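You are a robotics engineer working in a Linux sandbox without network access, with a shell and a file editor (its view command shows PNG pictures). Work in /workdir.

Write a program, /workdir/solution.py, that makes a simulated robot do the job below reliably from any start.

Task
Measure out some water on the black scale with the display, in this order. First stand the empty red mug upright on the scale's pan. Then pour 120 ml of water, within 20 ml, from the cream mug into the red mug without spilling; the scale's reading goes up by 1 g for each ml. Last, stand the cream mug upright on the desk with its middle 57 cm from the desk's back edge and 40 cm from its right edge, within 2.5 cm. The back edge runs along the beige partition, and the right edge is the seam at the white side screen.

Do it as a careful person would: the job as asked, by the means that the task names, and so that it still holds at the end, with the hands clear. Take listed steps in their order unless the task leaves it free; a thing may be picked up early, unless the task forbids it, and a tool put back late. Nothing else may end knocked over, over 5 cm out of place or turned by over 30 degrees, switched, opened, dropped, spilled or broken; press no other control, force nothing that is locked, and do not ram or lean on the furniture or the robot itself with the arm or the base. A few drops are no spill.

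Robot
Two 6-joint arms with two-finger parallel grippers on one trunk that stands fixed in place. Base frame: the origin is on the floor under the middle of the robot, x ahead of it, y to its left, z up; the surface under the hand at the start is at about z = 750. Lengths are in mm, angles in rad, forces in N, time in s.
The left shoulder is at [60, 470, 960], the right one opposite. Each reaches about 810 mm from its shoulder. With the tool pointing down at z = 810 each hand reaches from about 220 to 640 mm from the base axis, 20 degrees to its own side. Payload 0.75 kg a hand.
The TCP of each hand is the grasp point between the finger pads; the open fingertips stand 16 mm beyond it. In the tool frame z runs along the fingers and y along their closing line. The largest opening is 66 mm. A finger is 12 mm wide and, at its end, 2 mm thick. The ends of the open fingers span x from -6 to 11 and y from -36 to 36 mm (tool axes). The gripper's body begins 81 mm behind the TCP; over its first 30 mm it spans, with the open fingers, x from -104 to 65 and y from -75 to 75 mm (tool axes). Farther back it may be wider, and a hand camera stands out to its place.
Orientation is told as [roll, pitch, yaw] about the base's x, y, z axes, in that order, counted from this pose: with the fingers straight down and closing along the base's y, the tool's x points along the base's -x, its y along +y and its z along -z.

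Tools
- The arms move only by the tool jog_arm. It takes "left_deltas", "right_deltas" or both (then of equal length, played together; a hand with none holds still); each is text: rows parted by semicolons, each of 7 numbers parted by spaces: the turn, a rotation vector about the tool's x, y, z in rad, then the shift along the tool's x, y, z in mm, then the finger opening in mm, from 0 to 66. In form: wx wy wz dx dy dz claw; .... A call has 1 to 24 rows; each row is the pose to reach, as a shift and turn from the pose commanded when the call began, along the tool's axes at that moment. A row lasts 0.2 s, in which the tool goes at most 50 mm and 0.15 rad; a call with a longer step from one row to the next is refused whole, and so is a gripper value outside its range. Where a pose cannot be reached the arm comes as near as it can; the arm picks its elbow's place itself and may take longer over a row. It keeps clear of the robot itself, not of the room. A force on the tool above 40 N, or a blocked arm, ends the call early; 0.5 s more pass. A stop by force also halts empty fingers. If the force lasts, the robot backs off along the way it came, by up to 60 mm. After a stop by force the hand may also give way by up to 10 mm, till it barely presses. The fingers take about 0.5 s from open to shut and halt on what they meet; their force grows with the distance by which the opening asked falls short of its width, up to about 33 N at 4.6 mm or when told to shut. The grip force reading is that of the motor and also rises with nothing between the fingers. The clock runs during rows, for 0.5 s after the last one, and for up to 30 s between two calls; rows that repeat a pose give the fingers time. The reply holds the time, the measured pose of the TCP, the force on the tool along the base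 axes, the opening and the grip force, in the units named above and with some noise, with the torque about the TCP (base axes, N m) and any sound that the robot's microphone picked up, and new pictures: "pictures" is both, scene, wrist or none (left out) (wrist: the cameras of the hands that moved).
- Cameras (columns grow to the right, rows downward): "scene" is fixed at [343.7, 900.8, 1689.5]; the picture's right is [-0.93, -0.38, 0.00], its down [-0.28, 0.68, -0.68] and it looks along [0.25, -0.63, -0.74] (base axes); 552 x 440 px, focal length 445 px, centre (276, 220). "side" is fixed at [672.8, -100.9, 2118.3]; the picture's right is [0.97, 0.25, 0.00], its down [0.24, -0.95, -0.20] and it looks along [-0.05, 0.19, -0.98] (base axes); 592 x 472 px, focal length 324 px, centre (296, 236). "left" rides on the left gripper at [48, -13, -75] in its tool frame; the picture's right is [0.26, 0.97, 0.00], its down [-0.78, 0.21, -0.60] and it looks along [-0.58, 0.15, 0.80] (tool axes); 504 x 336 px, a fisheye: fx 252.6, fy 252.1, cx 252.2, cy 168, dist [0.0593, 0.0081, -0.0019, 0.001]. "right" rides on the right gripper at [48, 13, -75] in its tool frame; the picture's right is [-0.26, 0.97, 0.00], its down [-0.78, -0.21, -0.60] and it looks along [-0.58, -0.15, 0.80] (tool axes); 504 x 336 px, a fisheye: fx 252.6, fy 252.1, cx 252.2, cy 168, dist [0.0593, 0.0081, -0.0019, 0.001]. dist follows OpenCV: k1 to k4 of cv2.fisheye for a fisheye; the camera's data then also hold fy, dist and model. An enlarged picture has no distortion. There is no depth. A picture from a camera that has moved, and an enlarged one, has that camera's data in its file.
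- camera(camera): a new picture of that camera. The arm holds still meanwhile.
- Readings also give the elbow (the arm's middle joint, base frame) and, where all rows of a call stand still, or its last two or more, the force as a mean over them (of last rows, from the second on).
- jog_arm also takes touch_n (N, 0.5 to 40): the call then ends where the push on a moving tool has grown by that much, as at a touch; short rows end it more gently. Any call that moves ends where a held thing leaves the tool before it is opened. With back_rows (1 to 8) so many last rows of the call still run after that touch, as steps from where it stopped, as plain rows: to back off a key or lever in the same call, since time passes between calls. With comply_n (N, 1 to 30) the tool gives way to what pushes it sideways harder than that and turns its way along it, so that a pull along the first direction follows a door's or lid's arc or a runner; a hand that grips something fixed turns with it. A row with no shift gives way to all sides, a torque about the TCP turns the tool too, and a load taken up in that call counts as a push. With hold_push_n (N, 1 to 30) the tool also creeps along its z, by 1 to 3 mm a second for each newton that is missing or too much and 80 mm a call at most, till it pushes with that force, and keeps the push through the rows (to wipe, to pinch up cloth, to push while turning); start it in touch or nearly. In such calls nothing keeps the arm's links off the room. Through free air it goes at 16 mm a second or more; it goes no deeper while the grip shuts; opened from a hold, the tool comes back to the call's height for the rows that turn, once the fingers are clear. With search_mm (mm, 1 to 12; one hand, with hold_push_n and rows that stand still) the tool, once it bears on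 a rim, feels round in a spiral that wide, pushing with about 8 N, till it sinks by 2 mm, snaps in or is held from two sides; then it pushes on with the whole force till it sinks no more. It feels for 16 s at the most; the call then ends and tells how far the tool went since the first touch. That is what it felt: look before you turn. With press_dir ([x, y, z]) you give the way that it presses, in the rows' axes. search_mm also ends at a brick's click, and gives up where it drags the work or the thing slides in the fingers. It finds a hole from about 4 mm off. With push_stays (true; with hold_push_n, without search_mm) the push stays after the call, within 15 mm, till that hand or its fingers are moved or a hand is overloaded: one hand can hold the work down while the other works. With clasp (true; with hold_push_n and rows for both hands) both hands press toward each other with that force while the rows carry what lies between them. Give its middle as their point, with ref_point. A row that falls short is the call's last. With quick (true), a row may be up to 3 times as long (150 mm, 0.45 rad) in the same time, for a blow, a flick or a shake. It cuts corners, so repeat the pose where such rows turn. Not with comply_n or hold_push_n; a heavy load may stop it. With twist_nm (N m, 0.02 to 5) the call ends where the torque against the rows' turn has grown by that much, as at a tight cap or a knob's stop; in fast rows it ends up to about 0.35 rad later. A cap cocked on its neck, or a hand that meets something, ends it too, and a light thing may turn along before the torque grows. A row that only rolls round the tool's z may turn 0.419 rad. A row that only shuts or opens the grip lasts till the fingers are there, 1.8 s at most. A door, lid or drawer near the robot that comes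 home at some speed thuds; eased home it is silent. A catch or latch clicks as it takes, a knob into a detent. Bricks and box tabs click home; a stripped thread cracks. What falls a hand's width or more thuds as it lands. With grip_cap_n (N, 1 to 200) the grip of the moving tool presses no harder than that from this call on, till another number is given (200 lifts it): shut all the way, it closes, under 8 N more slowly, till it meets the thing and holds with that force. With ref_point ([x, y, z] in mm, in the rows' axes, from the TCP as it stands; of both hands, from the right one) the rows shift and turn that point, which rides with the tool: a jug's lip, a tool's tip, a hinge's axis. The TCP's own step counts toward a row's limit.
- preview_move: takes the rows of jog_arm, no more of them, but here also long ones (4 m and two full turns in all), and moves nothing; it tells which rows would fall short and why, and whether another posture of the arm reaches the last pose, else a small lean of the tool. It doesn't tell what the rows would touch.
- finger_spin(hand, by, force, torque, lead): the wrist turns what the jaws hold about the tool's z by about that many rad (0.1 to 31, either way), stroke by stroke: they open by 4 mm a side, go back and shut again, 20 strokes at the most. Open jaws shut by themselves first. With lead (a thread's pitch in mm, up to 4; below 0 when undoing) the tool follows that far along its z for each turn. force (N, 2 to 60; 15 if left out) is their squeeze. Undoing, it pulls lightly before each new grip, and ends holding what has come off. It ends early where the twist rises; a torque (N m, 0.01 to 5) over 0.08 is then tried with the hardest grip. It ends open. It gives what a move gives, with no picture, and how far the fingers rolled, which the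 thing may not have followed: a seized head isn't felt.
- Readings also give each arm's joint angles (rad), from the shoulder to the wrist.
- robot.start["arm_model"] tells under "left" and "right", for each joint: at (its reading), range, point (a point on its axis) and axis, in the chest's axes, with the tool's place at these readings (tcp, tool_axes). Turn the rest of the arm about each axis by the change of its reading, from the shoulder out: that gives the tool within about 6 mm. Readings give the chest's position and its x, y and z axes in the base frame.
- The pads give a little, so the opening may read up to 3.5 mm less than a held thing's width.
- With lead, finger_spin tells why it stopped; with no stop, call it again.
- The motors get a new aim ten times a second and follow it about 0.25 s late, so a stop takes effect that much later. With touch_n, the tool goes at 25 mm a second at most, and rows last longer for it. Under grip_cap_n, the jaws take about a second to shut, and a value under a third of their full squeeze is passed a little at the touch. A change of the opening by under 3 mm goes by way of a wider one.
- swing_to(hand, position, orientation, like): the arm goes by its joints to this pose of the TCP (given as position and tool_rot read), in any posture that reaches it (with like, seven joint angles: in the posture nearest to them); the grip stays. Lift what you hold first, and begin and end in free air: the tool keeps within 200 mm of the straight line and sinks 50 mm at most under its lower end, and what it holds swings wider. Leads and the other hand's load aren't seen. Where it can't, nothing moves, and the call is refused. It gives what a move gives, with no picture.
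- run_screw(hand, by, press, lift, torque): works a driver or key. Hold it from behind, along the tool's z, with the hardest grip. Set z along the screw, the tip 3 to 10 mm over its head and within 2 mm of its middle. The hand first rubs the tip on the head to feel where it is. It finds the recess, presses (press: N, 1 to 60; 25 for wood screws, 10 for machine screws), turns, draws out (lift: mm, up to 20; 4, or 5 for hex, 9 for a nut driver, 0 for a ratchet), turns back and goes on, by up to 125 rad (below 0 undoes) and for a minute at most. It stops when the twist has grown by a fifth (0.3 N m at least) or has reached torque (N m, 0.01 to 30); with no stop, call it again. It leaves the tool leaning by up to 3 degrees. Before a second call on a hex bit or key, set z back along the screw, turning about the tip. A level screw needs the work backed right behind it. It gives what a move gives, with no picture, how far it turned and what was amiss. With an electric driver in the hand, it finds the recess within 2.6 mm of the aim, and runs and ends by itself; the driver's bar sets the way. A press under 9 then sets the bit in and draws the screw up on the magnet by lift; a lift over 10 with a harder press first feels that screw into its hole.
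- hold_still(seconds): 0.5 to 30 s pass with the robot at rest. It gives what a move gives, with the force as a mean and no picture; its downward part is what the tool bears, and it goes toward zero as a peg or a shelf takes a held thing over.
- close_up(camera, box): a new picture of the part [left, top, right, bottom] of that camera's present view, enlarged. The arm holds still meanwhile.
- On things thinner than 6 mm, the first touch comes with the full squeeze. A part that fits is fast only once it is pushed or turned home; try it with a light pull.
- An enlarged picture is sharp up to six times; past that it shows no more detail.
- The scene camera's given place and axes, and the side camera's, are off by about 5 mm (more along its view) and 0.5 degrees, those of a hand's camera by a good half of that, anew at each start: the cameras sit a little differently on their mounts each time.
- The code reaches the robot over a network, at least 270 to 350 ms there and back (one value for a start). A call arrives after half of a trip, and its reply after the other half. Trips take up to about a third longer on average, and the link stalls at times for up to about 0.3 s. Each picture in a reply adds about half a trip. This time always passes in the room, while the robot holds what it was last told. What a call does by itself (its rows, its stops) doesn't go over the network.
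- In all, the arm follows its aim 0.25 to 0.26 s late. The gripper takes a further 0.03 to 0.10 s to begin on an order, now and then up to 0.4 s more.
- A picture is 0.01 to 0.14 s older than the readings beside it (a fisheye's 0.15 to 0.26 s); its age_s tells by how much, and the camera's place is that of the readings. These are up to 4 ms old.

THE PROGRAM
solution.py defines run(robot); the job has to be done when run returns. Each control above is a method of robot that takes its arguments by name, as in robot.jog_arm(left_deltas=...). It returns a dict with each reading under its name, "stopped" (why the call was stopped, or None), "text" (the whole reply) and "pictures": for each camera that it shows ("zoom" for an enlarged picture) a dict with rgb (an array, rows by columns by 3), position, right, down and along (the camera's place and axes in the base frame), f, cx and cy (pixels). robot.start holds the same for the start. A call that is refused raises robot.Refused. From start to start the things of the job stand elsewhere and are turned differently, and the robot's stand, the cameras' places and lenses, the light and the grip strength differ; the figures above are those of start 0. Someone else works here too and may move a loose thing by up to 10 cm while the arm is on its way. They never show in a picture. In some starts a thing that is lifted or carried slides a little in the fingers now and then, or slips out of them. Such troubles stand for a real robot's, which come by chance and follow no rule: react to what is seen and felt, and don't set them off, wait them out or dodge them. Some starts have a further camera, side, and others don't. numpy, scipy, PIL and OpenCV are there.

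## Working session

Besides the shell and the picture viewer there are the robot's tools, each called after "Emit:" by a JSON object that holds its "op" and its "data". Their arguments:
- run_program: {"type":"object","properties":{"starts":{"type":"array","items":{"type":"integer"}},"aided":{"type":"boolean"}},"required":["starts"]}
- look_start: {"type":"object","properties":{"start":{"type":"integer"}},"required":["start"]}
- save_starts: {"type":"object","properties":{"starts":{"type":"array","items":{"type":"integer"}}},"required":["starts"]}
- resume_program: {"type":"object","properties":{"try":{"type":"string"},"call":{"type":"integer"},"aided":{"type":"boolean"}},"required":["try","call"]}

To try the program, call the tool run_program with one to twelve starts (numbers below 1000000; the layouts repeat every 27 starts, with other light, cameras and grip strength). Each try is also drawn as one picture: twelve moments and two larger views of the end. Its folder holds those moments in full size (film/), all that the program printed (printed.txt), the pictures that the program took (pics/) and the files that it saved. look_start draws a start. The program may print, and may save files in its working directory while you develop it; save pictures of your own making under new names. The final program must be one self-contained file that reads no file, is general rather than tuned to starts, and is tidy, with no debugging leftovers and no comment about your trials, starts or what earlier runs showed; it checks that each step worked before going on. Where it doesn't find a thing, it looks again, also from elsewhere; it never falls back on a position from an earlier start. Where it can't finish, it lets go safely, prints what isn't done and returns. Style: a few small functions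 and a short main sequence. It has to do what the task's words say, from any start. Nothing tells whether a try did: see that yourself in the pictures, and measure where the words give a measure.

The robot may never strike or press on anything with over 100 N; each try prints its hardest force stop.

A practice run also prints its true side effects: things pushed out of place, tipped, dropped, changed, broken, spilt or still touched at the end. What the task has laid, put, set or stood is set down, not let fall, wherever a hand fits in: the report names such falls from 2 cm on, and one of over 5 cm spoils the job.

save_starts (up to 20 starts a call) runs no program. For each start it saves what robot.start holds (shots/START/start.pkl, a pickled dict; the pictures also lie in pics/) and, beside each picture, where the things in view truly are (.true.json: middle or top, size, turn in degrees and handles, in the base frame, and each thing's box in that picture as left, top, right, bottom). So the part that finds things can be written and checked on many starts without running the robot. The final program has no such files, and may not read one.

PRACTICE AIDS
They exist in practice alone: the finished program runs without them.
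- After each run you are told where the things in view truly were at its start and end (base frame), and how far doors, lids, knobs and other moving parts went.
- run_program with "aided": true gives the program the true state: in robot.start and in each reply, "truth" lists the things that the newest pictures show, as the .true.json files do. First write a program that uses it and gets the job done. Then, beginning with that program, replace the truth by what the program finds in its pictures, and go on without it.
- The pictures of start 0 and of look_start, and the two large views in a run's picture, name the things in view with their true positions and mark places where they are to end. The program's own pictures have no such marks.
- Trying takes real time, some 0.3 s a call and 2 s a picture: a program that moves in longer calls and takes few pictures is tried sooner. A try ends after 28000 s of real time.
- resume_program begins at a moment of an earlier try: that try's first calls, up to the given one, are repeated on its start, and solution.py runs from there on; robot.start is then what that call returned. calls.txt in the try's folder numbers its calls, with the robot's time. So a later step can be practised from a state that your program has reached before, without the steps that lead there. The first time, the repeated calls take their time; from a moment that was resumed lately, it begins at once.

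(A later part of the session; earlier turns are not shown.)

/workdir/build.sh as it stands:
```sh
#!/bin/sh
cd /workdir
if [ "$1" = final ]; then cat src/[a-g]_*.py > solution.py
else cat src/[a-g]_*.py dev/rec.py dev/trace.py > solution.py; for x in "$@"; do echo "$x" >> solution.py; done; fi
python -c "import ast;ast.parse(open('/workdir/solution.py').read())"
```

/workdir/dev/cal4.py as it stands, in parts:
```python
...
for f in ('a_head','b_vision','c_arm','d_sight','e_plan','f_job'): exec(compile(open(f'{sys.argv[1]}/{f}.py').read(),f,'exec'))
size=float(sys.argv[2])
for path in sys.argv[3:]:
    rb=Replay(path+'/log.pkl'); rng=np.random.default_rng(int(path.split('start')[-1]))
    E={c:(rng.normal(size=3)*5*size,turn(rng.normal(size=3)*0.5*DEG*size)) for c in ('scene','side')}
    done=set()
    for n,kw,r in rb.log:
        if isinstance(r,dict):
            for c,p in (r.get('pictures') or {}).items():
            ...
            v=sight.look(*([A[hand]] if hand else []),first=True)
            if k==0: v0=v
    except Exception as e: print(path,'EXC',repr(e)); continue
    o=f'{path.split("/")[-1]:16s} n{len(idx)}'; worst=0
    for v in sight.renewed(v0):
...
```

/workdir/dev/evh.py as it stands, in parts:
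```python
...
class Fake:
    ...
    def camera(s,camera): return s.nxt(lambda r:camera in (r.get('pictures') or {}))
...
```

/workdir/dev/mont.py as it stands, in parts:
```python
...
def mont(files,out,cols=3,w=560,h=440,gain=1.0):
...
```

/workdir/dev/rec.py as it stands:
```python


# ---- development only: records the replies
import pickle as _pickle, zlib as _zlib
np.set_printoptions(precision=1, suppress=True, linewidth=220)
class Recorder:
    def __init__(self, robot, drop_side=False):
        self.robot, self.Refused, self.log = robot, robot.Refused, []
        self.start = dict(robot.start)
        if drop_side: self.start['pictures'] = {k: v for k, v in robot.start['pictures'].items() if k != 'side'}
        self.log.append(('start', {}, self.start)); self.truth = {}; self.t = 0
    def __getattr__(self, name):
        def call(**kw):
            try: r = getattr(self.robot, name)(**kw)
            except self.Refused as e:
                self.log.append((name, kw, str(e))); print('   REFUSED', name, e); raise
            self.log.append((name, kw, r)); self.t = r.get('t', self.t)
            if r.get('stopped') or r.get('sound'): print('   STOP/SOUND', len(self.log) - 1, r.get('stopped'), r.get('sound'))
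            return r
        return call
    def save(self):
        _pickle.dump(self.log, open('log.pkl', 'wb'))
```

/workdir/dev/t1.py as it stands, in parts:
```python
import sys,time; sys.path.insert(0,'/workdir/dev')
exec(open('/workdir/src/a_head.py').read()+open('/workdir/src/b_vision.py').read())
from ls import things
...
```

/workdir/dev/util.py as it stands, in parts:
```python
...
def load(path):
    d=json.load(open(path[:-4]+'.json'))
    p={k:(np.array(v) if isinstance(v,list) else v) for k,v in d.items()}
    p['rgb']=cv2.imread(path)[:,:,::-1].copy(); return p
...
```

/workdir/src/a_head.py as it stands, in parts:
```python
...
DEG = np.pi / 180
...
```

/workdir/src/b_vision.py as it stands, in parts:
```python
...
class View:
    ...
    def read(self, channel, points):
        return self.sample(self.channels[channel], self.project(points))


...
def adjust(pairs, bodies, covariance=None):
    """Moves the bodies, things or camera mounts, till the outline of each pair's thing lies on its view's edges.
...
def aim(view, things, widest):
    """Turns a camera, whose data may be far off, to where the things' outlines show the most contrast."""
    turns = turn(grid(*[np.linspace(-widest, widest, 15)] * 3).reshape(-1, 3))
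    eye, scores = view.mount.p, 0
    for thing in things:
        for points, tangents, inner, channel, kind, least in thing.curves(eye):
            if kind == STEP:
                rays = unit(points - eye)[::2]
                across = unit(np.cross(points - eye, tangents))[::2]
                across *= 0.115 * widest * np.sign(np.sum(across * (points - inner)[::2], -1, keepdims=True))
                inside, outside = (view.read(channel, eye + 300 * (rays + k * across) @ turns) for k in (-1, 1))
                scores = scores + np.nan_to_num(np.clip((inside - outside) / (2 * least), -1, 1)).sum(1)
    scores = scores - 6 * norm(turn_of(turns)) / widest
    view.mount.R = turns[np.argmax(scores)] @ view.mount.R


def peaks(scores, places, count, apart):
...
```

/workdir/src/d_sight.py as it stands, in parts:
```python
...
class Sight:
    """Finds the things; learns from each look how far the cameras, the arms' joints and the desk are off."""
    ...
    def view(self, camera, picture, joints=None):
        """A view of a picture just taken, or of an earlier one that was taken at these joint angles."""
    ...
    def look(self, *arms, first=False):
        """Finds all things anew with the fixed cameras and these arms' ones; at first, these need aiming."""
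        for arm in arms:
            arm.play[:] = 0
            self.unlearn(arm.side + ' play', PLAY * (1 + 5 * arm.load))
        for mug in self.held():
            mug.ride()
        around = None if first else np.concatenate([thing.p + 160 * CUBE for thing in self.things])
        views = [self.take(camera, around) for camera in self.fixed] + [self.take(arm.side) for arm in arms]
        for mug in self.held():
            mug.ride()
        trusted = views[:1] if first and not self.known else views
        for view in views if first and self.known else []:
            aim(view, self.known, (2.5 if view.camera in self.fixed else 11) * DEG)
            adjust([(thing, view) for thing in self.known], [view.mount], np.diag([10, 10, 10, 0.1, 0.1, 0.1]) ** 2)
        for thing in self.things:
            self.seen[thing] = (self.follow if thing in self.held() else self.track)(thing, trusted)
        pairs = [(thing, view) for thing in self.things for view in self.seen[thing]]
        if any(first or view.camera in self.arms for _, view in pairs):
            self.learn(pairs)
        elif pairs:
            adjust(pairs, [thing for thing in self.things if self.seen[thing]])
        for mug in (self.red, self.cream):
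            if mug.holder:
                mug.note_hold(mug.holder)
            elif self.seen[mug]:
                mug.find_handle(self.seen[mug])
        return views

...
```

```bash
cd /workdir && python - <<'E'
p='src/d_sight.py'
s=open(p).read()
old=s[s.index("            aim(view, self.known, (2.5"):s.index("        for thing in self.things:\n            self.seen[thing] = (self.follow")]
new='''            aim(view, self.known, (2.5 if view.camera in self.fixed else 11) * DEG)
'''
s=s.replace(old,new)
open(p,'w').write(s)
p='src/b_vision.py'
s=open(p).read()
s=s.replace('''    view.mount.R = turns[np.argmax(scores)] @ view.mount.R
''','''    view.mount.R = turns[np.argmax(scores)] @ view.mount.R
    adjust([(thing, view) for thing in things], [view.mount], np.diag(np.repeat([10, widest / 2], 3)) ** 2)
''').replace('"""Turns a camera, whose data may be far off, to where the things\' outlines show the most contrast."""','"""Turns a camera, whose data may be far off, to where the things\' outlines show the most contrast, and fits it."""')
open(p,'w').write(s)
E
awk 'length>120' src/*.py; cd dev; L=$(ls -d ../runs/03[89]_* ../runs/043_*) && M=$(ls -d ../runs/037_* ../runs/04[01]_*) && (python cal4.py ../src 1.0 $M > ../tmp/c_old.txt 2>&1 & python cal4.py ../src 1.2 $L > ../tmp/c_new.txt 2>&1; wait); echo NOSIDE; cat ../tmp/c_old.txt; echo NEW x1.2; cat ../tmp/c_new.txt
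```

```text
NOSIDE
037_start136     n5 scene [0.] | err [5. 8. 4.] 
037_start163     n5 scene [0. 1. 1.] | err [16. 14. 13.] 
037_start164     n5 scene [0. 1.] | err [4. 6. 3.] 
037_start165     n5 scene [0. 1. 1.] | err [11. 12.  9.] 
037_start166     n5 scene [0. 1. 1.] | err [6. 5. 4.] 
037_start167     n5 scene [0. 1. 0.] | err [4. 5. 4.] 
037_start168     n5 scene [0. 0. 0.] | err [7. 9. 7.] 
037_start169     n5 scene [0. 1. 0.] | err [6. 4. 6.] 
037_start170     n5 scene [1.] | err [15. 14. 13.] 
037_start171     n5 scene [1. 1. 1.] | err [11. 10.  9.] 
037_start172     n5 scene [1. 1.] | err [538.  17.  21.] BAD
037_start173     n5 scene [0. 1. 2.] | err [19. 14. 18.] 
040_start136     n5 scene [0.] | err [5. 8. 4.] 
040_start137     n7 scene [0.] | err [ 9. 10.  6.] 
040_start193     n5 scene [0. 1. 0.] | err [17. 14. 16.] 
040_start194     n5 scene [0. 1. 0.] | err [5. 6. 4.] 
040_start195     n5 scene [0. 1. 1.] | err [10.  9.  8.] 
040_start196     n5 scene [1. 1. 1.] | err [15. 14. 16.] 
040_start197     n5 scene [0. 0.] | err [477.  10.  11.] BAD
040_start217     n6 scene [] | err [11.  7.  9.] 
040_start218     n5 scene [0. 1. 1.] | err [1. 1. 2.] 
040_start225     n5 scene [0.] | err [13.  6.  7.] 
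040_start232     n5 scene [0. 1.] | err [12. 10. 12.] 
040_start270     n5 scene [0. 1. 3.] | err [ 7. 11.  4.] 
041_start163     n5 scene [0. 1. 1.] | err [16. 14. 13.] 
041_start191     n5 scene [0. 0. 1.] | err [2. 2. 5.] 
041_start198     n5 scene [0. 3. 1.] | err [10.  8. 10.] 
041_start217     n6 scene [] | err [11.  6.  9.] 
041_start218     n5 scene [0. 1. 1.] | err [1. 1. 2.] 
041_start232     n5 scene [0. 1.] | err [12. 10. 12.] 
041_start243     n5 scene [0. 2. 1.] | err [2. 2. 4.] 
041_start270     n5 scene [1. 1. 3.] | err [ 7. 10.  3.] 
NEW x1.2
038_start174     n6 scene [0. 1. 0.] side [0. 0. 1.] | err [13. 12. 12.] 
038_start175     n5 scene [3. 2. 0.] side [1. 1. 1.] | err [3. 3. 1.] 
038_start176     n5 scene [0. 0. 0.] side [0. 0. 1.] | err [11. 12.  7.] 
038_start177     n5 scene [0. 0. 1.] side [0. 0.] | err [5. 4. 5.] 
038_start178     n5 scene [1.] side [0. 0. 1.] | err [9. 9. 9.] 
038_start179     n5 scene [0. 0. 1.] side [0. 1.] | err [15. 14. 13.] 
038_start180     n5 scene [0. 1. 0.] side [0. 0. 3.] | err [12.  9. 10.] 
038_start181     n5 scene [1. 1. 0.] side [0. 0. 1.] | err [8. 5. 4.] 
038_start182     n5 scene [0. 0. 2.] side [0. 0. 1.] | err [7. 7. 6.] 
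038_start183     n5 scene [1. 1. 1.] side [0. 0. 0.] | err [13. 12. 10.] 
038_start184     n5 scene [0. 1. 0.] side [3.] | err [9. 5. 5.] 
038_start189     n5 scene [0. 1. 0.] side [0. 0. 1.] | err [11. 11.  8.] 
039_start185     n5 scene [0. 0. 0.] side [0. 0. 1.] | err [13. 12. 13.] 
039_start186     n5 scene [2. 1.] side [0. 1. 0.] | err [11.  8.  9.] 
039_start187     n5 scene [0. 1. 1.] side [0. 0. 3.] | err [13. 12. 11.] 
039_start188     n5 scene [1. 2. 1.] side [1. 4.] | err [5. 5. 2.] 
039_start189     n5 scene [0. 1. 0.] side [0. 0. 1.] | err [12. 11.  8.] 
039_start190     n5 scene [0. 1. 2.] side [1. 1. 1.] | err [11. 10.  8.] 
039_start191     n5 scene [0. 0. 1.] side [0. 1. 1.] | err [5. 4. 5.] 
039_start192     n5 scene [5. 1. 0.] side [1. 1. 1.] | err [3. 4. 2.] 
039_start198     n5 scene [0. 2. 2.] side [0. 1. 0.] | err [10.  8. 10.] 
039_start205     n5 scene [0. 1. 1.] side [0. 0. 1.] | err [12.  9. 11.] 
039_start216     n5 scene [3. 1. 1.] side [1. 3. 1.] | err [13. 14. 11.] 
039_start243     n5 scene [1. 1. 3.] side [1. 2. 1.] | err [5. 4. 1.] 
043_start1004    n5 scene [1. 0. 1.] side [1. 1. 1.] | err [4. 5. 2.] 
```

```bash
cd /workdir/dev && cat > cal6.py <<'E'
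import sys
src=open('cal4.py').read()
src=src.replace("size=float(sys.argv[2])\n","""size=float(sys.argv[2])
_c=Sight.credible
def cred(s,thing,trial):
    if thing is s.scale: print('     trial',(trial.p-tr['scale'][0]).round(),round(float(trial.share),2))
    return _c(s,thing,trial)
Sight.credible=cred
""").replace("            if k==0: v0=v\n","            if k==0: v0=v\n            print(k,hand,[(t.name[:3],[x.camera[:2] for x in sight.seen[t]]) for t in sight.things],[t.name for t in sight.known])\n")
exec(src)
E
python cal6.py ../src 1.0 ../runs/037_start172; python cal6.py ../src 1.0 ../runs/040_start197
```

```text
     trial [-39. -18.  -0.] 0.4
     trial [-115.  380.    0.] 0.25
     trial [-137.  268.    0.] 0.23
0 None [('sca', []), ('red', ['sc']), ('cre', ['sc'])] ['red mug', 'cream mug']
     trial [-113.  293.   -0.] 0.24
     trial [-112.  380.    0.] 0.24
     trial [-112.  380.   -0.] 0.25
     trial [-34. -24.  -0.] 0.43
     trial [-34. -29.  -0.] 0.19
     trial [-98. 275.   0.] 0.22
1 left [('sca', []), ('red', ['sc', 'le']), ('cre', ['sc', 'le'])] ['red mug', 'cream mug']
     trial [-107.  384.   -0.] 0.25
     trial [-129.  271.    0.] 0.22
     trial [-107.  297.   -0.] 0.24
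     trial [-20. -15.   0.] 0.44
     trial [-13. -31.  -0.] 0.09
     trial [ 50. -17.   0.] 0.19
2 left [('sca', []), ('red', ['le', 'sc']), ('cre', ['sc', 'le'])] ['red mug', 'cream mug']
     trial [-24. -14.  -0.] 0.4
     trial [-100.  388.    0.] 0.25
     trial [-122.  273.    0.] 0.22
     trial [-227.  122.   -0.] 0.12
     trial [-178.  230.    0.] 0.16
     trial [-202.  313.   -0.] 0.2
3 right [('sca', []), ('red', ['sc', 'ri']), ('cre', ['sc', 'ri'])] ['red mug', 'cream mug']
     trial [-20.  -9.  -0.] 0.38
     trial [-96. 394.  -0.] 0.25
     trial [-118.  278.    0.] 0.23
     trial [-327.  337.    0.] 0.05
     trial [-239.  264.    0.] 0.19
     trial [-341.  336.    0.] 0.14
4 right [('sca', []), ('red', ['ri', 'sc']), ('cre', ['sc', 'ri'])] ['red mug', 'cream mug']
037_start172     n5 scene [1. 1.] | err [538.  17.  21.] BAD
     trial [ 76. 262.   0.] 0.22
     trial [ 76. 262.   0.] 0.22
     trial [ 44. 363.   0.] 0.23
0 None [('sca', []), ('red', ['sc']), ('cre', ['sc'])] ['red mug', 'cream mug']
     trial [ 75. 269.   0.] 0.21
     trial [-64. 262.   0.] 0.19
     trial [ 33. 264.   0.] 0.16
     trial [ 259. -202.   -0.] 0.2
     trial [ 297. -161.   -0.] 0.24
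     trial [ 155. -438.   -0.] 0.07
1 left [('sca', []), ('red', ['le', 'sc']), ('cre', ['le', 'sc'])] ['red mug', 'cream mug']
     trial [ 75. 273.   0.] 0.22
     trial [ 75. 272.   0.] 0.21
     trial [ 36. 268.   0.] 0.17
     trial [ 340. -274.   -0.] 0.15
     trial [ 388. -273.   -0.] 0.17
     trial [ 298. -141.   -0.] 0.23
2 left [('sca', []), ('red', ['le', 'sc']), ('cre', ['sc', 'le'])] ['red mug', 'cream mug']
     trial [ 77. 275.   0.] 0.21
     trial [ 77. 275.   0.] 0.21
     trial [ 74. 356.  -0.] 0.23
     trial [ 21. 350.  -0.] 0.26
     trial [ 30. 235.   0.] 0.28
     trial [ 21. 349.   0.] 0.26
3 right [('sca', []), ('red', ['ri', 'sc']), ('cre', ['sc', 'ri'])] ['red mug', 'cream mug']
     trial [ 77. 273.   0.] 0.21
     trial [ 33. 267.   0.] 0.17
     trial [-16. 266.   0.] 0.17
     trial [-13. -18.   0.] 0.4
     trial [ 42. 122.   0.] 0.1
     trial [ 39. 260.   0.] 0.26
4 right [('sca', []), ('red', ['ri', 'sc']), ('cre', ['sc', 'ri'])] ['red mug', 'cream mug']
040_start197     n5 scene [0. 0.] | err [477.  10.  11.] BAD
```

```bash
cd /workdir && cat > dev/exp_hide.py <<'E'
_tk = Sight.track; _N = [0]
def _track(self, thing, views):
    if thing is self.scale and thing not in self.known and round(self.robot.start['left_position'][0]) % 4:
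        _N[0] += 1
        if _N[0] <= 4: return []
    return _tk(self, thing, views)
Sight.track = _track
E
./build.sh "DROP_SIDE=True" && cat dev/exp_hide.py >> solution.py && sed -i "s/ and round(self.robot.start\['left_position'\]\[0\]) % 4//" solution.py && tail -8 solution.py
```

```text
DROP_SIDE=True
_tk = Sight.track; _N = [0]
def _track(self, thing, views):
    if thing is self.scale and thing not in self.known:
        _N[0] += 1
        if _N[0] <= 4: return []
    return _tk(self, thing, views)
Sight.track = _track
```

Emit:
{"op": "run_program", "data": {"starts": [172,197,217,271], "aided": true}}

```text
start 172: the program ran to its end; ended at 328 s after 172 calls; force stops 0; side effects: none; picture: runs/044_start172/film.png
truly, at the start (base frame, mm): mug middle [284.0, 124.0, 797.0], turned 114.0 degrees; post scale pan top [451.0, 320.0, 768.0], turned -90.0 degrees; mug middle [472.0, 69.0, 797.0], turned -90.0 degrees; spare desk top [510.0, 360.0, 750.0], turned -90.0 degrees; front right aerial middle [620.0, -597.0, 820.0], turned to -16.2 degrees (shut 0.0, open -75.0); network plug middle [626.0, -521.0, 779.0], turned -99.0 degrees; router power plug middle [648.0, -427.0, 777.0], turned -99.0 degrees; sticky note middle [690.0, -484.0, 814.0], turned -88.0 degrees; post scale tare button middle [347.0, 265.0, 769.0], slid to -0.0 (shut 0.0, open 2.0); front left aerial middle [682.0, -346.0, 799.0], turned to 63.7 degrees (shut 0.0, open 75.0); right aerial middle [708.0, -638.0, 824.0], turned to -5.1 degrees (shut 0.0, open -75.0); left aerial middle [753.0, -414.0, 835.0], turned to -11.8 degrees (shut 0.0, open -75.0); post scale middle [433.0, 320.0, 759.0], turned -90.0 degrees; wireless router middle [742.0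, -514.0, 782.0], turned -99.0 degrees
truly, at the end (base frame, mm): mug middle [439.0, 327.0, 815.0], turned 154.0 degrees; post scale pan top [451.0, 320.0, 768.0], turned -90.0 degrees; mug middle [314.0, 149.0, 797.0], turned -100.0 degrees; spare desk top [510.0, 360.0, 750.0], turned -90.0 degrees; lid middle [500.0, 760.0, 960.0], turned -90.0 degrees; post scale tare button middle [347.0, 265.0, 769.0], slid to -0.0 (shut 0.0, open 2.0); microfibre cloth middle [301.0, 679.0, 753.0], its own corners [[123.0, 833.0, 743.0], [148.0, 511.0, 754.0], [470.0, 531.0, 753.0], [444.0, 853.0, 755.0]], 100% lying open; post scale middle [433.0, 320.0, 759.0], turned -90.0 degrees
truly, parts that move: front right aerial turns from 0 (shut) to -75 (open) degrees: -16.2 at the start, -16.2 to -16.2 on the way, -16.2 at the end; post scale tare button slides from 0 (shut) to 2 (open) mm: -0 at the start, -0 to -0 on the way, -0 at the end; front left aerial turns from 0 (shut) to 75 (open) degrees: 63.7 at the start, 63.7 to 63.7 on the way, 63.7 at the end; right aerial turns from 0 (shut) to -75 (open) degrees: -5.1 at the start, -5.1 to -5.1 on the way, -5.1 at the end; left aerial turns from 0 (shut) to -75 (open) degrees: -11.8 at the start, -11.8 to -11.8 on the way, -11.8 at the end
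Done: standing the red mug on the scale.
Done: pouring 120 ml (121 ml weighed).
Done: standing the cream mug on its mark.

start 197: the program ran to its end; ended at 290 s after 162 calls; force stops 0; side effects: none; picture: runs/044_start197/film.png
truly, at the start (base frame, mm): mug middle [268.0, 150.0, 797.0], turned 103.0 degrees; post scale pan top [372.0, 320.0, 768.0], turned -90.0 degrees; mug middle [451.0, 67.0, 797.0], turned -90.0 degrees; spare desk top [560.0, 360.0, 750.0], turned -90.0 degrees; usb stick middle [290.0, -20.0, 754.0], turned -50.0 degrees; eraser middle [384.0, -40.0, 756.0], turned -90.0 degrees; post scale tare button middle [268.0, 265.0, 769.0], slid to -0.0 (shut 0.0, open 2.0); post scale middle [354.0, 320.0, 759.0], turned -90.0 degrees
truly, at the end (base frame, mm): mug middle [364.0, 326.0, 815.0], turned 125.0 degrees; post scale pan top [372.0, 320.0, 768.0], turned -90.0 degrees; mug middle [391.0, 143.0, 797.0], turned -65.0 degrees; spare desk top [560.0, 360.0, 750.0], turned -90.0 degrees; post scale middle [354.0, 320.0, 759.0], turned -90.0 degrees; post scale tare button middle [268.0, 265.0, 769.0], slid to -0.0 (shut 0.0, open 2.0); microfibre cloth middle [351.0, 679.0, 753.0], its own corners [[174.0, 833.0, 743.0], [198.0, 511.0, 754.0], [520.0, 531.0, 753.0], [494.0, 853.0, 755.0]], 100% lying open; lid middle [550.0, 760.0, 960.0], turned -90.0 degrees
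truly, parts that move: post scale tare button slides from 0 (shut) to 2 (open) mm: -0 at the start, -0 to -0 on the way, -0 at the end
Done: standing the red mug on the scale.
Done: pouring 120 ml (119 ml weighed).
Done: standing the cream mug on its mark.

start 217: the program ran to its end; ended at 608 s after 303 calls; force stops 0; side effects: none; picture: runs/044_start217/film.png
truly, at the start (base frame, mm): mug middle [425.0, 11.0, 797.0], turned 39.0 degrees; post scale pan top [592.0, 73.0, 768.0], turned -135.0 degrees; mug middle [528.0, -158.0, 797.0], turned -135.0 degrees; spare desk top [757.0, -35.0, 750.0], turned -135.0 degrees; post scale tare button middle [479.0, 107.0, 769.0], slid to -0.0 (shut 0.0, open 2.0); eraser middle [346.0, -190.0, 756.0], turned -135.0 degrees; usb stick middle [297.0, -113.0, 754.0], turned -95.0 degrees; post scale middle [579.0, 86.0, 759.0], turned -135.0 degrees
truly, at the end (base frame, mm): mug middle [588.0, 94.0, 815.0], turned 42.0 degrees; post scale pan top [592.0, 73.0, 768.0], turned -135.0 degrees; mug middle [497.0, -75.0, 797.0], turned -79.0 degrees; spare desk top [757.0, -35.0, 750.0], turned -135.0 degrees; front left aerial middle [379.0, -656.0, 799.0], turned to 63.7 degrees (shut 0.0, open 75.0); router power plug middle [298.0, -689.0, 777.0], turned -144.0 degrees; sticky note middle [287.0, -760.0, 814.0], turned -133.0 degrees; left aerial middle [382.0, -755.0, 835.0], turned to -11.8 degrees (shut 0.0, open -75.0); network plug middle [216.0, -740.0, 779.0], turned -144.0 degrees; front right aerial middle [158.0, -789.0, 820.0], turned to -16.2 degrees (shut 0.0, open -75.0); wi-fi button middle [238.0, -796.0, 814.0], slid to -0.0 (shut 0.0, open 2.0); rear left aerial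 middle [414.0, -777.0, 824.0], turned to -0.4 degrees (shut 0.0, open 75.0); pairing button middle [216.0, -813.0, 814.0], slid to -0.0 (shut 0.0, open 2.0); eraser middle [346.0, -190.0, 756.0], turned -135.0 degrees
truly, parts that move: post scale tare button slides from 0 (shut) to 2 (open) mm: -0 at the start, -0 to -0 on the way, -0 at the end; front left aerial turns from 0 (shut) to 75 (open) degrees: 63.7 at the start, 63.7 to 63.7 on the way, 63.7 at the end; left aerial turns from 0 (shut) to -75 (open) degrees: -11.8 at the start, -11.8 to -11.8 on the way, -11.8 at the end; front right aerial turns from 0 (shut) to -75 (open) degrees: -16.2 at the start, -16.2 to -16.2 on the way, -16.2 at the end; rear left aerial turns from 0 (shut) to 75 (open) degrees: -0.4 at the start, -0.4 to -0.4 on the way, -0.4 at the end; pairing button slides from 0 (shut) to 2 (open) mm: -0 at the start, -0 to -0 on the way, -0 at the end; wi-fi button slides from 0 (shut) to 2 (open) mm: -0 at the start, -0 to -0 on the way, -0 at the end
Trying again, since the left hand does not see the things.
Trying again, since the left hand does not see the things.
Trying again, since the left hand does not see the things.
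Trying again, since the left hand cannot set the cream mug down at [503. -62. 750.].
Done: standing the red mug on the scale.
Done: pouring 120 ml (122 ml weighed).
Done: standing the cream mug on its mark.

start 271: the program ran to its end; ended at 504 s after 256 calls; force stops 0; side effects: none; picture: runs/044_start271/film.png
truly, at the start (base frame, mm): mug middle [425.0, 11.0, 797.0], turned 39.0 degrees; post scale pan top [592.0, 73.0, 768.0], turned -135.0 degrees; mug middle [528.0, -158.0, 797.0], turned -135.0 degrees; spare desk top [757.0, -35.0, 750.0], turned -135.0 degrees; post scale tare button middle [479.0, 107.0, 769.0], slid to -0.0 (shut 0.0, open 2.0); eraser middle [346.0, -190.0, 756.0], turned -135.0 degrees; usb stick middle [297.0, -113.0, 754.0], turned -95.0 degrees; post scale middle [579.0, 86.0, 759.0], turned -135.0 degrees
truly, at the end (base frame, mm): mug middle [590.0, 98.0, 815.0], turned 25.0 degrees; post scale pan top [592.0, 73.0, 768.0], turned -135.0 degrees; mug middle [486.0, -69.0, 797.0], turned -64.0 degrees; spare desk top [757.0, -35.0, 750.0], turned -135.0 degrees; front left aerial middle [379.0, -656.0, 799.0], turned to 63.7 degrees (shut 0.0, open 75.0); router power plug middle [298.0, -689.0, 777.0], turned -144.0 degrees; sticky note middle [287.0, -760.0, 814.0], turned -133.0 degrees; left aerial middle [382.0, -755.0, 835.0], turned to -11.8 degrees (shut 0.0, open -75.0); network plug middle [216.0, -740.0, 779.0], turned -144.0 degrees; wi-fi button middle [238.0, -796.0, 814.0], slid to -0.0 (shut 0.0, open 2.0); front right aerial middle [158.0, -789.0, 820.0], turned to -16.2 degrees (shut 0.0, open -75.0); rear left aerial middle [414.0, -777.0, 824.0], turned to -0.4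 degrees (shut 0.0, open 75.0); pairing button middle [216.0, -813.0, 814.0], slid to -0.0 (shut 0.0, open 2.0)
truly, parts that move: post scale tare button slides from 0 (shut) to 2 (open) mm: -0 at the start, -0 to -0 on the way, -0 at the end; front left aerial turns from 0 (shut) to 75 (open) degrees: 63.7 at the start, 63.7 to 63.7 on the way, 63.7 at the end; left aerial turns from 0 (shut) to -75 (open) degrees: -11.8 at the start, -11.8 to -11.8 on the way, -11.8 at the end; wi-fi button slides from 0 (shut) to 2 (open) mm: -0 at the start, -0 to -0 on the way, -0 at the end; front right aerial turns from 0 (shut) to -75 (open) degrees: -16.2 at the start, -16.2 to -16.2 on the way, -16.2 at the end; rear left aerial turns from 0 (shut) to 75 (open) degrees: -0.4 at the start, -0.4 to -0.4 on the way, -0.4 at the end; pairing button slides from 0 (shut) to 2 (open) mm: -0 at the start, -0 to -0 on the way, -0 at the end; router power button slides from 0 (shut) to 2 (open) mm: -0 at the start, -0 to -0 on the way, -0 at the end
Trying again, since the fingers missed the rim of the cream mug.
Done: standing the red mug on the scale.
Done: pouring 120 ml (111 ml weighed).
Done: standing the cream mug on its mark.
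```

```bash
cd /workdir && (cd dev && python sum.py 044); for s in 217 271; do echo == $s; cut -c1-200 runs/044_start$s/trace.txt | head -42; done
```

```text
044_start172 seam6.4 Rl0 300 Cl15 B67.0/65.8 397 B69.8/69.0 421 t=  327] goal [-14.   8.] (bbox 16, axis 22)
044_start197 seam6.1 Rl0 300 Cl15 B67.0/67.0 405 B69.6/69.6 419 t=  289] goal [7. 2.] (bbox 13, axis 11)
044_start217 [ 21 !!! Mishap the left hand does not see the things [ 40 !!! Mishap the left hand does not see the things [ 59 !!! Mishap the left hand does not see the things seam4.0 Rl38 300 Cr30 Cl38 B67.0/67.0 404 B69.8/69.8 422 [247 !!! Mishap the left hand cannot set the cream mug down at [503. -62. 750.] Cr30 t=  608] goal [14. -9.] (bbox 25, axis 12)
044_start271 seam4.4 Rl45 300 Cr30 Cl45 [149 !!! Mishap the fingers missed the rim of the cream mug 300 Cl45 B67.0/64.4 400 B67.8/65.0 411 HIGH t=  503] goal [ 1. -4.] (bbox 14, axis 6)
== 217
[  5 t=   11] look sc | scale  [-574  -73    0]| red mug  [-406  -11    0] h-39| cream mug  [-406  -11    0] h-39
[  9 t=   18] look sc le | scale  [-574  -73    0]| red mug  [-406  -11    0] h-39| cream mug  [-406  -11    0] h-39 | play l [0. 0. 0. 0. 0. 0.]
[ 13 t=   27] look sc le | scale  [-574  -73    0]| red mug  [-406  -11    0] h-39| cream mug  [-406  -11    0] h-39 | play l [0. 0. 0. 0. 0. 0.]
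[ 17 t=   34] look sc le | scale  [-574  -73    0]| red mug  [-406  -11    0] h-39| cream mug  [-406  -11    0] h-39 | play l [0. 0. 0. 0. 0. 0.]
[ 21 t=   42] look sc le | scale  [-574  -73    0]| red mug  [-406  -11    0] h-39| cream mug  [-406  -11    0] h-39 | play l [0. 0. 0. 0. 0. 0.]
[ 21 t=   42] !!! Mishap the left hand does not see the things
[ 24 t=   49] look sc | scale  [-574  -73    0]| red mug  [-406  -11    0] h-39| cream mug  [-406  -11    0] h-39
[ 28 t=   57] look sc le | scale  [-574  -73    0]| red mug  [-406  -11    0] h-39| cream mug  [-406  -11    0] h-39 | play l [0. 0. 0. 0. 0. 0.]
[ 32 t=   65] look sc le | scale  [-574  -73    0]| red mug  [-406  -11    0] h-39| cream mug  [-406  -11    0] h-39 | play l [0. 0. 0. 0. 0. 0.]
[ 36 t=   72] look sc le | scale  [-574  -73    0]| red mug  [-406  -11    0] h-39| cream mug  [-406  -11    0] h-39 | play l [0. 0. 0. 0. 0. 0.]
[ 40 t=   80] look sc le | scale  [-574  -73    0]| red mug  [-406  -11    0] h-39| cream mug  [-406  -11    0] h-39 | play l [0. 0. 0. 0. 0. 0.]
[ 40 t=   80] !!! Mishap the left hand does not see the things
[ 43 t=   88] look sc | scale  [-574  -73    0]| red mug  [-406  -11    0] h-39| cream mug  [-406  -11    0] h-39
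[ 47 t=   95] look sc le | scale  [-574  -73    0]| red mug  [-406  -11    0] h-39| cream mug  [-406  -11    0] h-39 | play l [0. 0. 0. 0. 0. 0.]
[ 51 t=  104] look sc le | scale  [-574  -73    0]| red mug  [-406  -11    0] h-39| cream mug  [-406  -11    0] h-39 | play l [0. 0. 0. 0. 0. 0.]
[ 55 t=  111] look sc le | scale sc [2 7 0]| red mug  [-406  -11    0] h-39| cream mug  [-406  -11    0] h-39 | play l [0. 0. 0. 0. 0. 0.]
[ 59 t=  118] look sc le | scale scle [9 8 0]| red mug  [-406  -11    0] h-39| cream mug scle [8 8 1] h-5 | play l [ 0.  -0.  -0.  -0.1  0.   0. ]
[ 59 t=  118] !!! Mishap the left hand does not see the things
[ 61 t=  125] look sc | scale  [9 8 0]| red mug  [-406  -11    0] h-39| cream mug  [8 8 1] h-5
[ 65 t=  133] look sc le | scale scle [10  9  0]| red mug  [-406  -11    0] h-39| cream mug scle [8 9 1] h-5 | play l [-0.  -0.   0.  -0.   0.1  0. ]
[ 69 t=  142] look sc le | scale scle [12 10  0]| red mug le [11 11  0] h1| cream mug scle [9 9 1] h-5 | play l [ 0.  -0.   0.  -0.3  0.2 -0. ]
[ 73 t=  149] look sc le | scale  [12 10  0]| red mug  [11 11  0] h1| cream mug scle [9 9 1] h-5 | play l [ 0.   0.1  0.1  0.   0.2 -0. ]
[ 73 t=  149] find_back 23.9 [917.9 333.9 749.9]
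[ 73 t=  149] find_screen 0.8 [518.9 -51.9 749.9]
[ 78 t=  161] look sc ri | scale risc [9 6 0]| red mug risc [9 7 0] h-4| cream mug risc [7 5 1] h-5 | play r [ 0.   0.  -0.  -0.1 -0.   0. ]
[ 82 t=  169] look sc ri | scale risc [8 5 0]| red mug risc [8 7 0] h1| cream mug risc [7 3 1] h0 | play r [-0.   0.   0.  -0.1 -0.   0. ]
[ 87 t=  178] look sc ri | scale sc [8 5 0]| red mug sc [8 7 1] h1| cream mug risc [7 3 1] h0 | play r [-0.  -0.  -0.  -0.2 -0.   0. ]
[ 87 t=  178] find_back 30.4 [910.3 332.1 749.9]
[ 87 t=  178] find_screen 1.5 [515.9 -51.2 749.9]
[ 87 t=  178] find_seam 4.0 [503.7 -63.  749.9]
[ 90 t=  187] look sc | scale sc [8 5 0]| red mug  [8 7 1] h1| cream mug  [7 3 1] h0
[ 94 t=  194] look sc le | scale scle [8 6 0]| red mug le [8 7 0] h6| cream mug scle [8 3 1] h0 | play l [ 0.  -0.  -0.  -0.1  0.  -0. ]
[100 t=  211] look sc le | scale sc [8 5 0]| red mug le [5 6 0] h6| cream mug  [8 3 1] h0 | play l [-0.   0.1  0.1 -0.   0.2  0.1]
[104 t=  216] look sc le | scale sc [8 5 0]| red mug  [5 6 0] h6| cream mug  [8 3 1] h0 | play l [0. 0. 0. 0. 0. 0.]
[104 t=  216] TAKE red left [380.9  -8.1 823. ] lean 38 facing -85 grip-handle 153
[105 t=  220] settle left [380.9  -8.1 865. ] [ 1.7 -0.2 -1.2] [-0.2 -0.1 -0. ] elbow 1.53 M 0.9
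[108 t=  227] lifted [-1.8  1.4 34.2] M 1.07
[111 t=  228] look sc le | scale  [8 5 0]| red mug le [ 3 14  0] h25 tilt 16.9/16 hold r37 bite17 lean21 roll1 gap 5.2 raw 16| cream mug  [8 3 1] h0 | play l [-0.   0.   0.1 -0.2  0.   0. ]
[111 t=  228] route [[419, -25, 805], [581, 92, 805], [581, 92, 805]]
[116 t=  238] look sc le | scale  [8 5 0]| red mug scle [ 1 12  0] h26 tilt 5.1/5 hold r37 bite15 lean21 roll1 gap 5.2 raw 13| cream mug  [8 3 1] h0 | play l [ 0.   0.2  0.  -0.5 -0.1 -0.1]
[116 t=  238] SET red mug [581.3  91.7 767.8] handle 70 skew 5
[118 t=  243] settle left [546.2  79.4 859.3] [-1.3 -1.5 -1.6] [ 0.  -0.  -0.2] elbow 1.07 M 1.22
== 271
[  5 t=   11] look sc | scale  [-574  -73    0]| red mug sc [ 2 -9  0] h-4| cream mug sc [ -1 -12   1] h-0
[  9 t=   20] look sc le | scale  [-574  -73    0]| red mug lesc [ 1 -4  1] h1| cream mug lesc [-3 -8  0] h-5 | play l [-0.  0. -0. -0. -0.  0.]
[ 13 t=   28] look sc le | scale  [-574  -73    0]| red mug scle [-2 -3  1] h1| cream mug lesc [-4 -7  0] h-0 | play l [ 0.   0.   0.1 -0.3  0.3 -0.1]
[ 14 t=   28] look sc | scale  [-574  -73    0]| red mug sc [ 0 -6  1] h-4| cream mug sc [-3 -8  0] h-0
[ 18 t=   36] look sc le | scale lesc [ 1 -6  0]| red mug lesc [ 2 -2  1] h1| cream mug lesc [-2 -4  1] h-5 | play l [ 0.   0.  -0.  -0.1 -0.1 -0.1]
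[ 23 t=   48] look sc le | scale sc [ 1 -6  0]| red mug sc [ 3 -3  1] h-4| cream mug lesc [ 0 -5  1] h-0 | play l [ 0.   0.   0.   0.1  0.1 -0. ]
[ 23 t=   48] find_back 37.4 [889.7 335.8 749.9]
[ 23 t=   48] find_screen 0.9 [492.4 -58.8 749.9]
[ 28 t=   61] look sc ri | scale risc [ 0 -6  0]| red mug ri [ 3 -1  1] h-4| cream mug risc [ 0 -5  1] h-0 | play r [ 0. -0. -0. -0. -0.  0.]
[ 32 t=   70] look sc ri | scale risc [ 1 -5  0]| red mug scri [ 4 -1  1] h1| cream mug risc [ 0 -5  1] h0 | play r [ 0.  -0.  -0.   0.  -0.1 -0. ]
[ 38 t=   80] look sc ri | scale sc [ 3 -6  0]| red mug sc [ 4 -3  1] h-4| cream mug sc [ 2 -5  1] h-0 | play r [0. 0. 0. 0. 0. 0.]
[ 38 t=   80] find_back 44.5 [888.4 339.5 749.9]
[ 38 t=   80] find_screen 0.9 [495.  -52.  749.9]
[ 38 t=   80] find_seam 4.4 [487.2 -59.8 749.9]
[ 41 t=   90] look sc | scale sc [ 3 -6  0]| red mug sc [ 4 -3  1] h-4| cream mug sc [ 2 -5  1] h-0
[ 46 t=  102] look sc le | scale sc [ 3 -6  0]| red mug scle [ 3 -3  0] h-0| cream mug sc [ 2 -5  1] h-0 | play l [ 0.  -0.  -0.   0.1  0.1  0. ]
[ 52 t=  114] look sc le | scale sc [ 3 -6  0]| red mug lesc [ 3 -3  0] h0| cream mug sc [ 2 -5  1] h-0 | play l [ 0.  -0.  -0.   0.2  0.1  0. ]
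[ 56 t=  120] look sc le | scale sc [ 2 -6  0]| red mug sc [ 3 -3  0] h0| cream mug lesc [ 2 -5  1] h0 | play l [ 0.1  0.  -0.   0.2  0.1 -0. ]
[ 56 t=  120] TAKE red left [ 377.3 -121.3  822.9] lean 45 facing -75 grip-handle 175
[ 57 t=  124] settle left [ 377.3 -121.3  864.9] [-0.1  0.3 -0.2] [ 0. -0. -0.] elbow 1.18 M 1.04
[ 60 t=  131] lifted [-2.1 -1.2 33.9] M 1.24
[ 63 t=  133] look sc le | scale sc [ 3 -6  0]| red mug scle [ 0  4 -3] h19 tilt 5.5/7 hold r35 bite11 lean40 roll2 gap 8.2 raw 10| cream mug sc [ 2 -5  1] h0 | play l [ 0.1  0.2 -0.1 -0.  -0.1 -0.1]
[ 63 t=  133] route [[415, -119, 805], [576, 82, 805], [576, 82, 805]]
[ 68 t=  143] look sc le | scale sc [ 3 -5  0]| red mug scle [0 3 0] h19 tilt 0.8/1 hold r33 bite11 lean39 roll2 gap 7.9 raw 10| cream mug lesc [ 2 -5  1] h0 | play l [ 0.1  0.2 -0.  -0.1 -0.2  0.2]
[ 68 t=  143] SET red mug [575.5  81.9 767.8] handle 50 skew 0
[ 69 t=  147] settle left [547.   65.1 863.5] [-0.7 -0.4  1. ] [ 0.   0.1 -0.1] elbow 1.27 M 1.18
[ 77 t=  160] look sc le | scale sc [ 3 -6  0]| red mug sc [ 4 -2  0] h-1| cream mug lesc [ 2 -5  1] h0 | play l [-0.   0.   0.  -0.1  0.   0. ]
[ 78 t=  160] look sc | scale sc [ 3 -6  0]| red mug sc [ 4 -2  0] h-1| cream mug sc [ 2 -5  1] h0
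[ 81 t=  165] display left (792, np.float32(0.17144208))
[ 82 t=  165] display scene (398, np.float32(0.39528772))
[ 87 t=  174] look sc le | scale lesc [ 3 -5  0]| red mug scle [ 4 -3  0] h-1| cream mug sc [ 2 -5  1] h0 | play l [ 0.   0.  -0.   0.1  0.   0. ]
[ 90 t=  178] display left (300, np.float32(0.9380802))
[ 93 t=  182] display left (300, np.float32(0.93974614))
[ 93 t=  182] WEIGH 300
[ 98 t=  194] look sc le | scale lesc [ 3 -5  0]| red mug lesc [ 4 -2  0] h-1| cream mug lesc [ 1 -4  1] h-5 | play l [-0.  -0.  -0.  -0.1  0.   0. ]
[103 t=  207] look sc ri | scale risc [ 2 -5  0]| red mug scri [ 4 -2  0] h-1| cream mug risc [ 2 -5  1] h0 | play r [ 0.   0.   0.   0.2 -0.1  0. ]
[105 t=  213] look sc | scale sc [ 3 -5  0]| red mug sc [ 4 -2  0] h-1| cream mug sc [ 2 -5  1] h0
[110 t=  226] look sc ri | scale risc [ 2 -5  0]| red mug risc [ 4 -2  1] h-1| cream mug risc [ 3 -6  1] h5 | play r [0.  0.1 0.  0.2 0.1 0. ]
[114 t=  231] look sc ri | scale risc [ 2 -5  0]| red mug risc [ 4 -2  1] h-1| cream mug  [ 3 -6  1] h5 | play r [ 0.  -0.   0.  -0.1  0.1 -0.1]
[114 t=  231] TAKE cream right [ 522.5 -118.1  823.2] lean 30 facing 45 grip-handle -106
[115 t=  235] settle right [ 522.5 -118.1  865.2] [ 0.7 -0.1  0.5] [ 0.1 -0.1 -0.1] elbow 1.46 M 0.92
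[118 t=  242] lifted [-0.4 -1.4 31.9] M 1.24
```

```bash
cd /workdir/dev && python - <<'E'
import pickle; from mont import mont
log=pickle.load(open('/workdir/runs/044_start217/log.pkl','rb'))
c=[(i,kw['camera'],x['pictures'][kw['camera']]['rgb'][:,:,::-1].copy()) for i,(n,kw,x) in enumerate(log) if n=='camera']
print([(i,n) for i,n,_ in c[:30]])
S=[im for i,n,im in c if n=='scene']; L=[im for i,n,im in c if n=='left']
mont(S[:6]+L[:3],'/workdir/tmp/m.png',3,552,440,1.3)
print(log[0][2]['pictures']['scene']['position'])
E
head -5 ../runs/040_start217/trace.txt | cut -c1-200; sed -n '/TAKE cream left/,$p' ../runs/044_start271/trace.txt | cut -c1-220 | head -12
```

```text
[(5, 'scene'), (7, 'scene'), (9, 'left'), (11, 'scene'), (13, 'left'), (15, 'scene'), (17, 'left'), (19, 'scene'), (21, 'left'), (24, 'scene'), (26, 'scene'), (28, 'left'), (30, 'scene'), (32, 'left'), (34, 'scene'), (36, 'left'), (38, 'scene'), (40, 'left'), (43, 'scene'), (45, 'scene'), (47, 'left'), (49, 'scene'), (51, 'left'), (53, 'scene'), (55, 'left'), (57, 'scene'), (59, 'left'), (61, 'scene'), (63, 'scene'), (65, 'left')]
[ 139.  -806.3 1564.3]
[  5 t=   11] look sc | scale  [-574  -73    0]| red mug  [-406  -11    0] h-39| cream mug  [-406  -11    0] h-39
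[  9 t=   19] look sc le | scale sc [2 6 0]| red mug le [-11  11   0] h1| cream mug  [-406  -11    0] h-39 | play l [ 0.  -0.  -0.  -0.1  0.1 -0. ]
[ 13 t=   27] look sc le | scale scle [3 4 0]| red mug le [2 3 0] h6| cream mug le [ 1 -3  1] h-5 | play l [-0.  -0.  -0.  -0.2  0.1  0. ]
[ 17 t=   35] look sc le | scale scle [8 8 0]| red mug le [10  9  0] h1| cream mug scle [6 7 1] h-5 | play l [ 0.  -0.  -0.1  0.1 -0.2 -0.1]
[ 21 t=   42] look sc le | scale sc [7 6 0]| red mug  [10  9  0] h1| cream mug scle [7 6 1] h-5 | play l [ 0.   0.   0.   0.1  0.1 -0. ]
[146 t=  297] TAKE cream left [342.9 -42.  822.9] lean 45 facing -100 grip-handle -85
[147 t=  300] settle left [342.9 -42.  864.9] [-0.8 -0.8 -0.5] [-0.1  0.1 -0.1] elbow 1.5 M 0.92
[149 t=  309] !!! Mishap the fingers missed the rim of the cream mug
[156 t=  325] look sc | scale sc [ 3 -5 -1]| red mug sc [ 4 -2  1] h-1| cream mug sc [ 2 -5  0] h0
[159 t=  329] display left (0, np.float32(0.0))
[160 t=  329] display scene (300, np.float32(0.9407935))
[163 t=  334] display left (0, np.float32(0.0))
[164 t=  334] display scene (300, np.float32(0.9406688))
[164 t=  334] WEIGH 300
[170 t=  348] look sc le | scale sc [ 3 -5 -1]| red mug sc [ 4 -2  1] h-1| cream mug lesc [ 2 -5  0] h0 | play l [-0.   0.  -0.  -0.1 -0.2  0. ]
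[174 t=  354] look sc le | scale sc [ 3 -5 -1]| red mug sc [ 4 -2  1] h-1| cream mug sc [ 2 -5  0] h0 | play l [0. 0. 0. 0. 0. 0.]
[174 t=  354] TAKE cream left [339.1 -38.4 822.9] lean 45 facing -105 grip-handle -85
```

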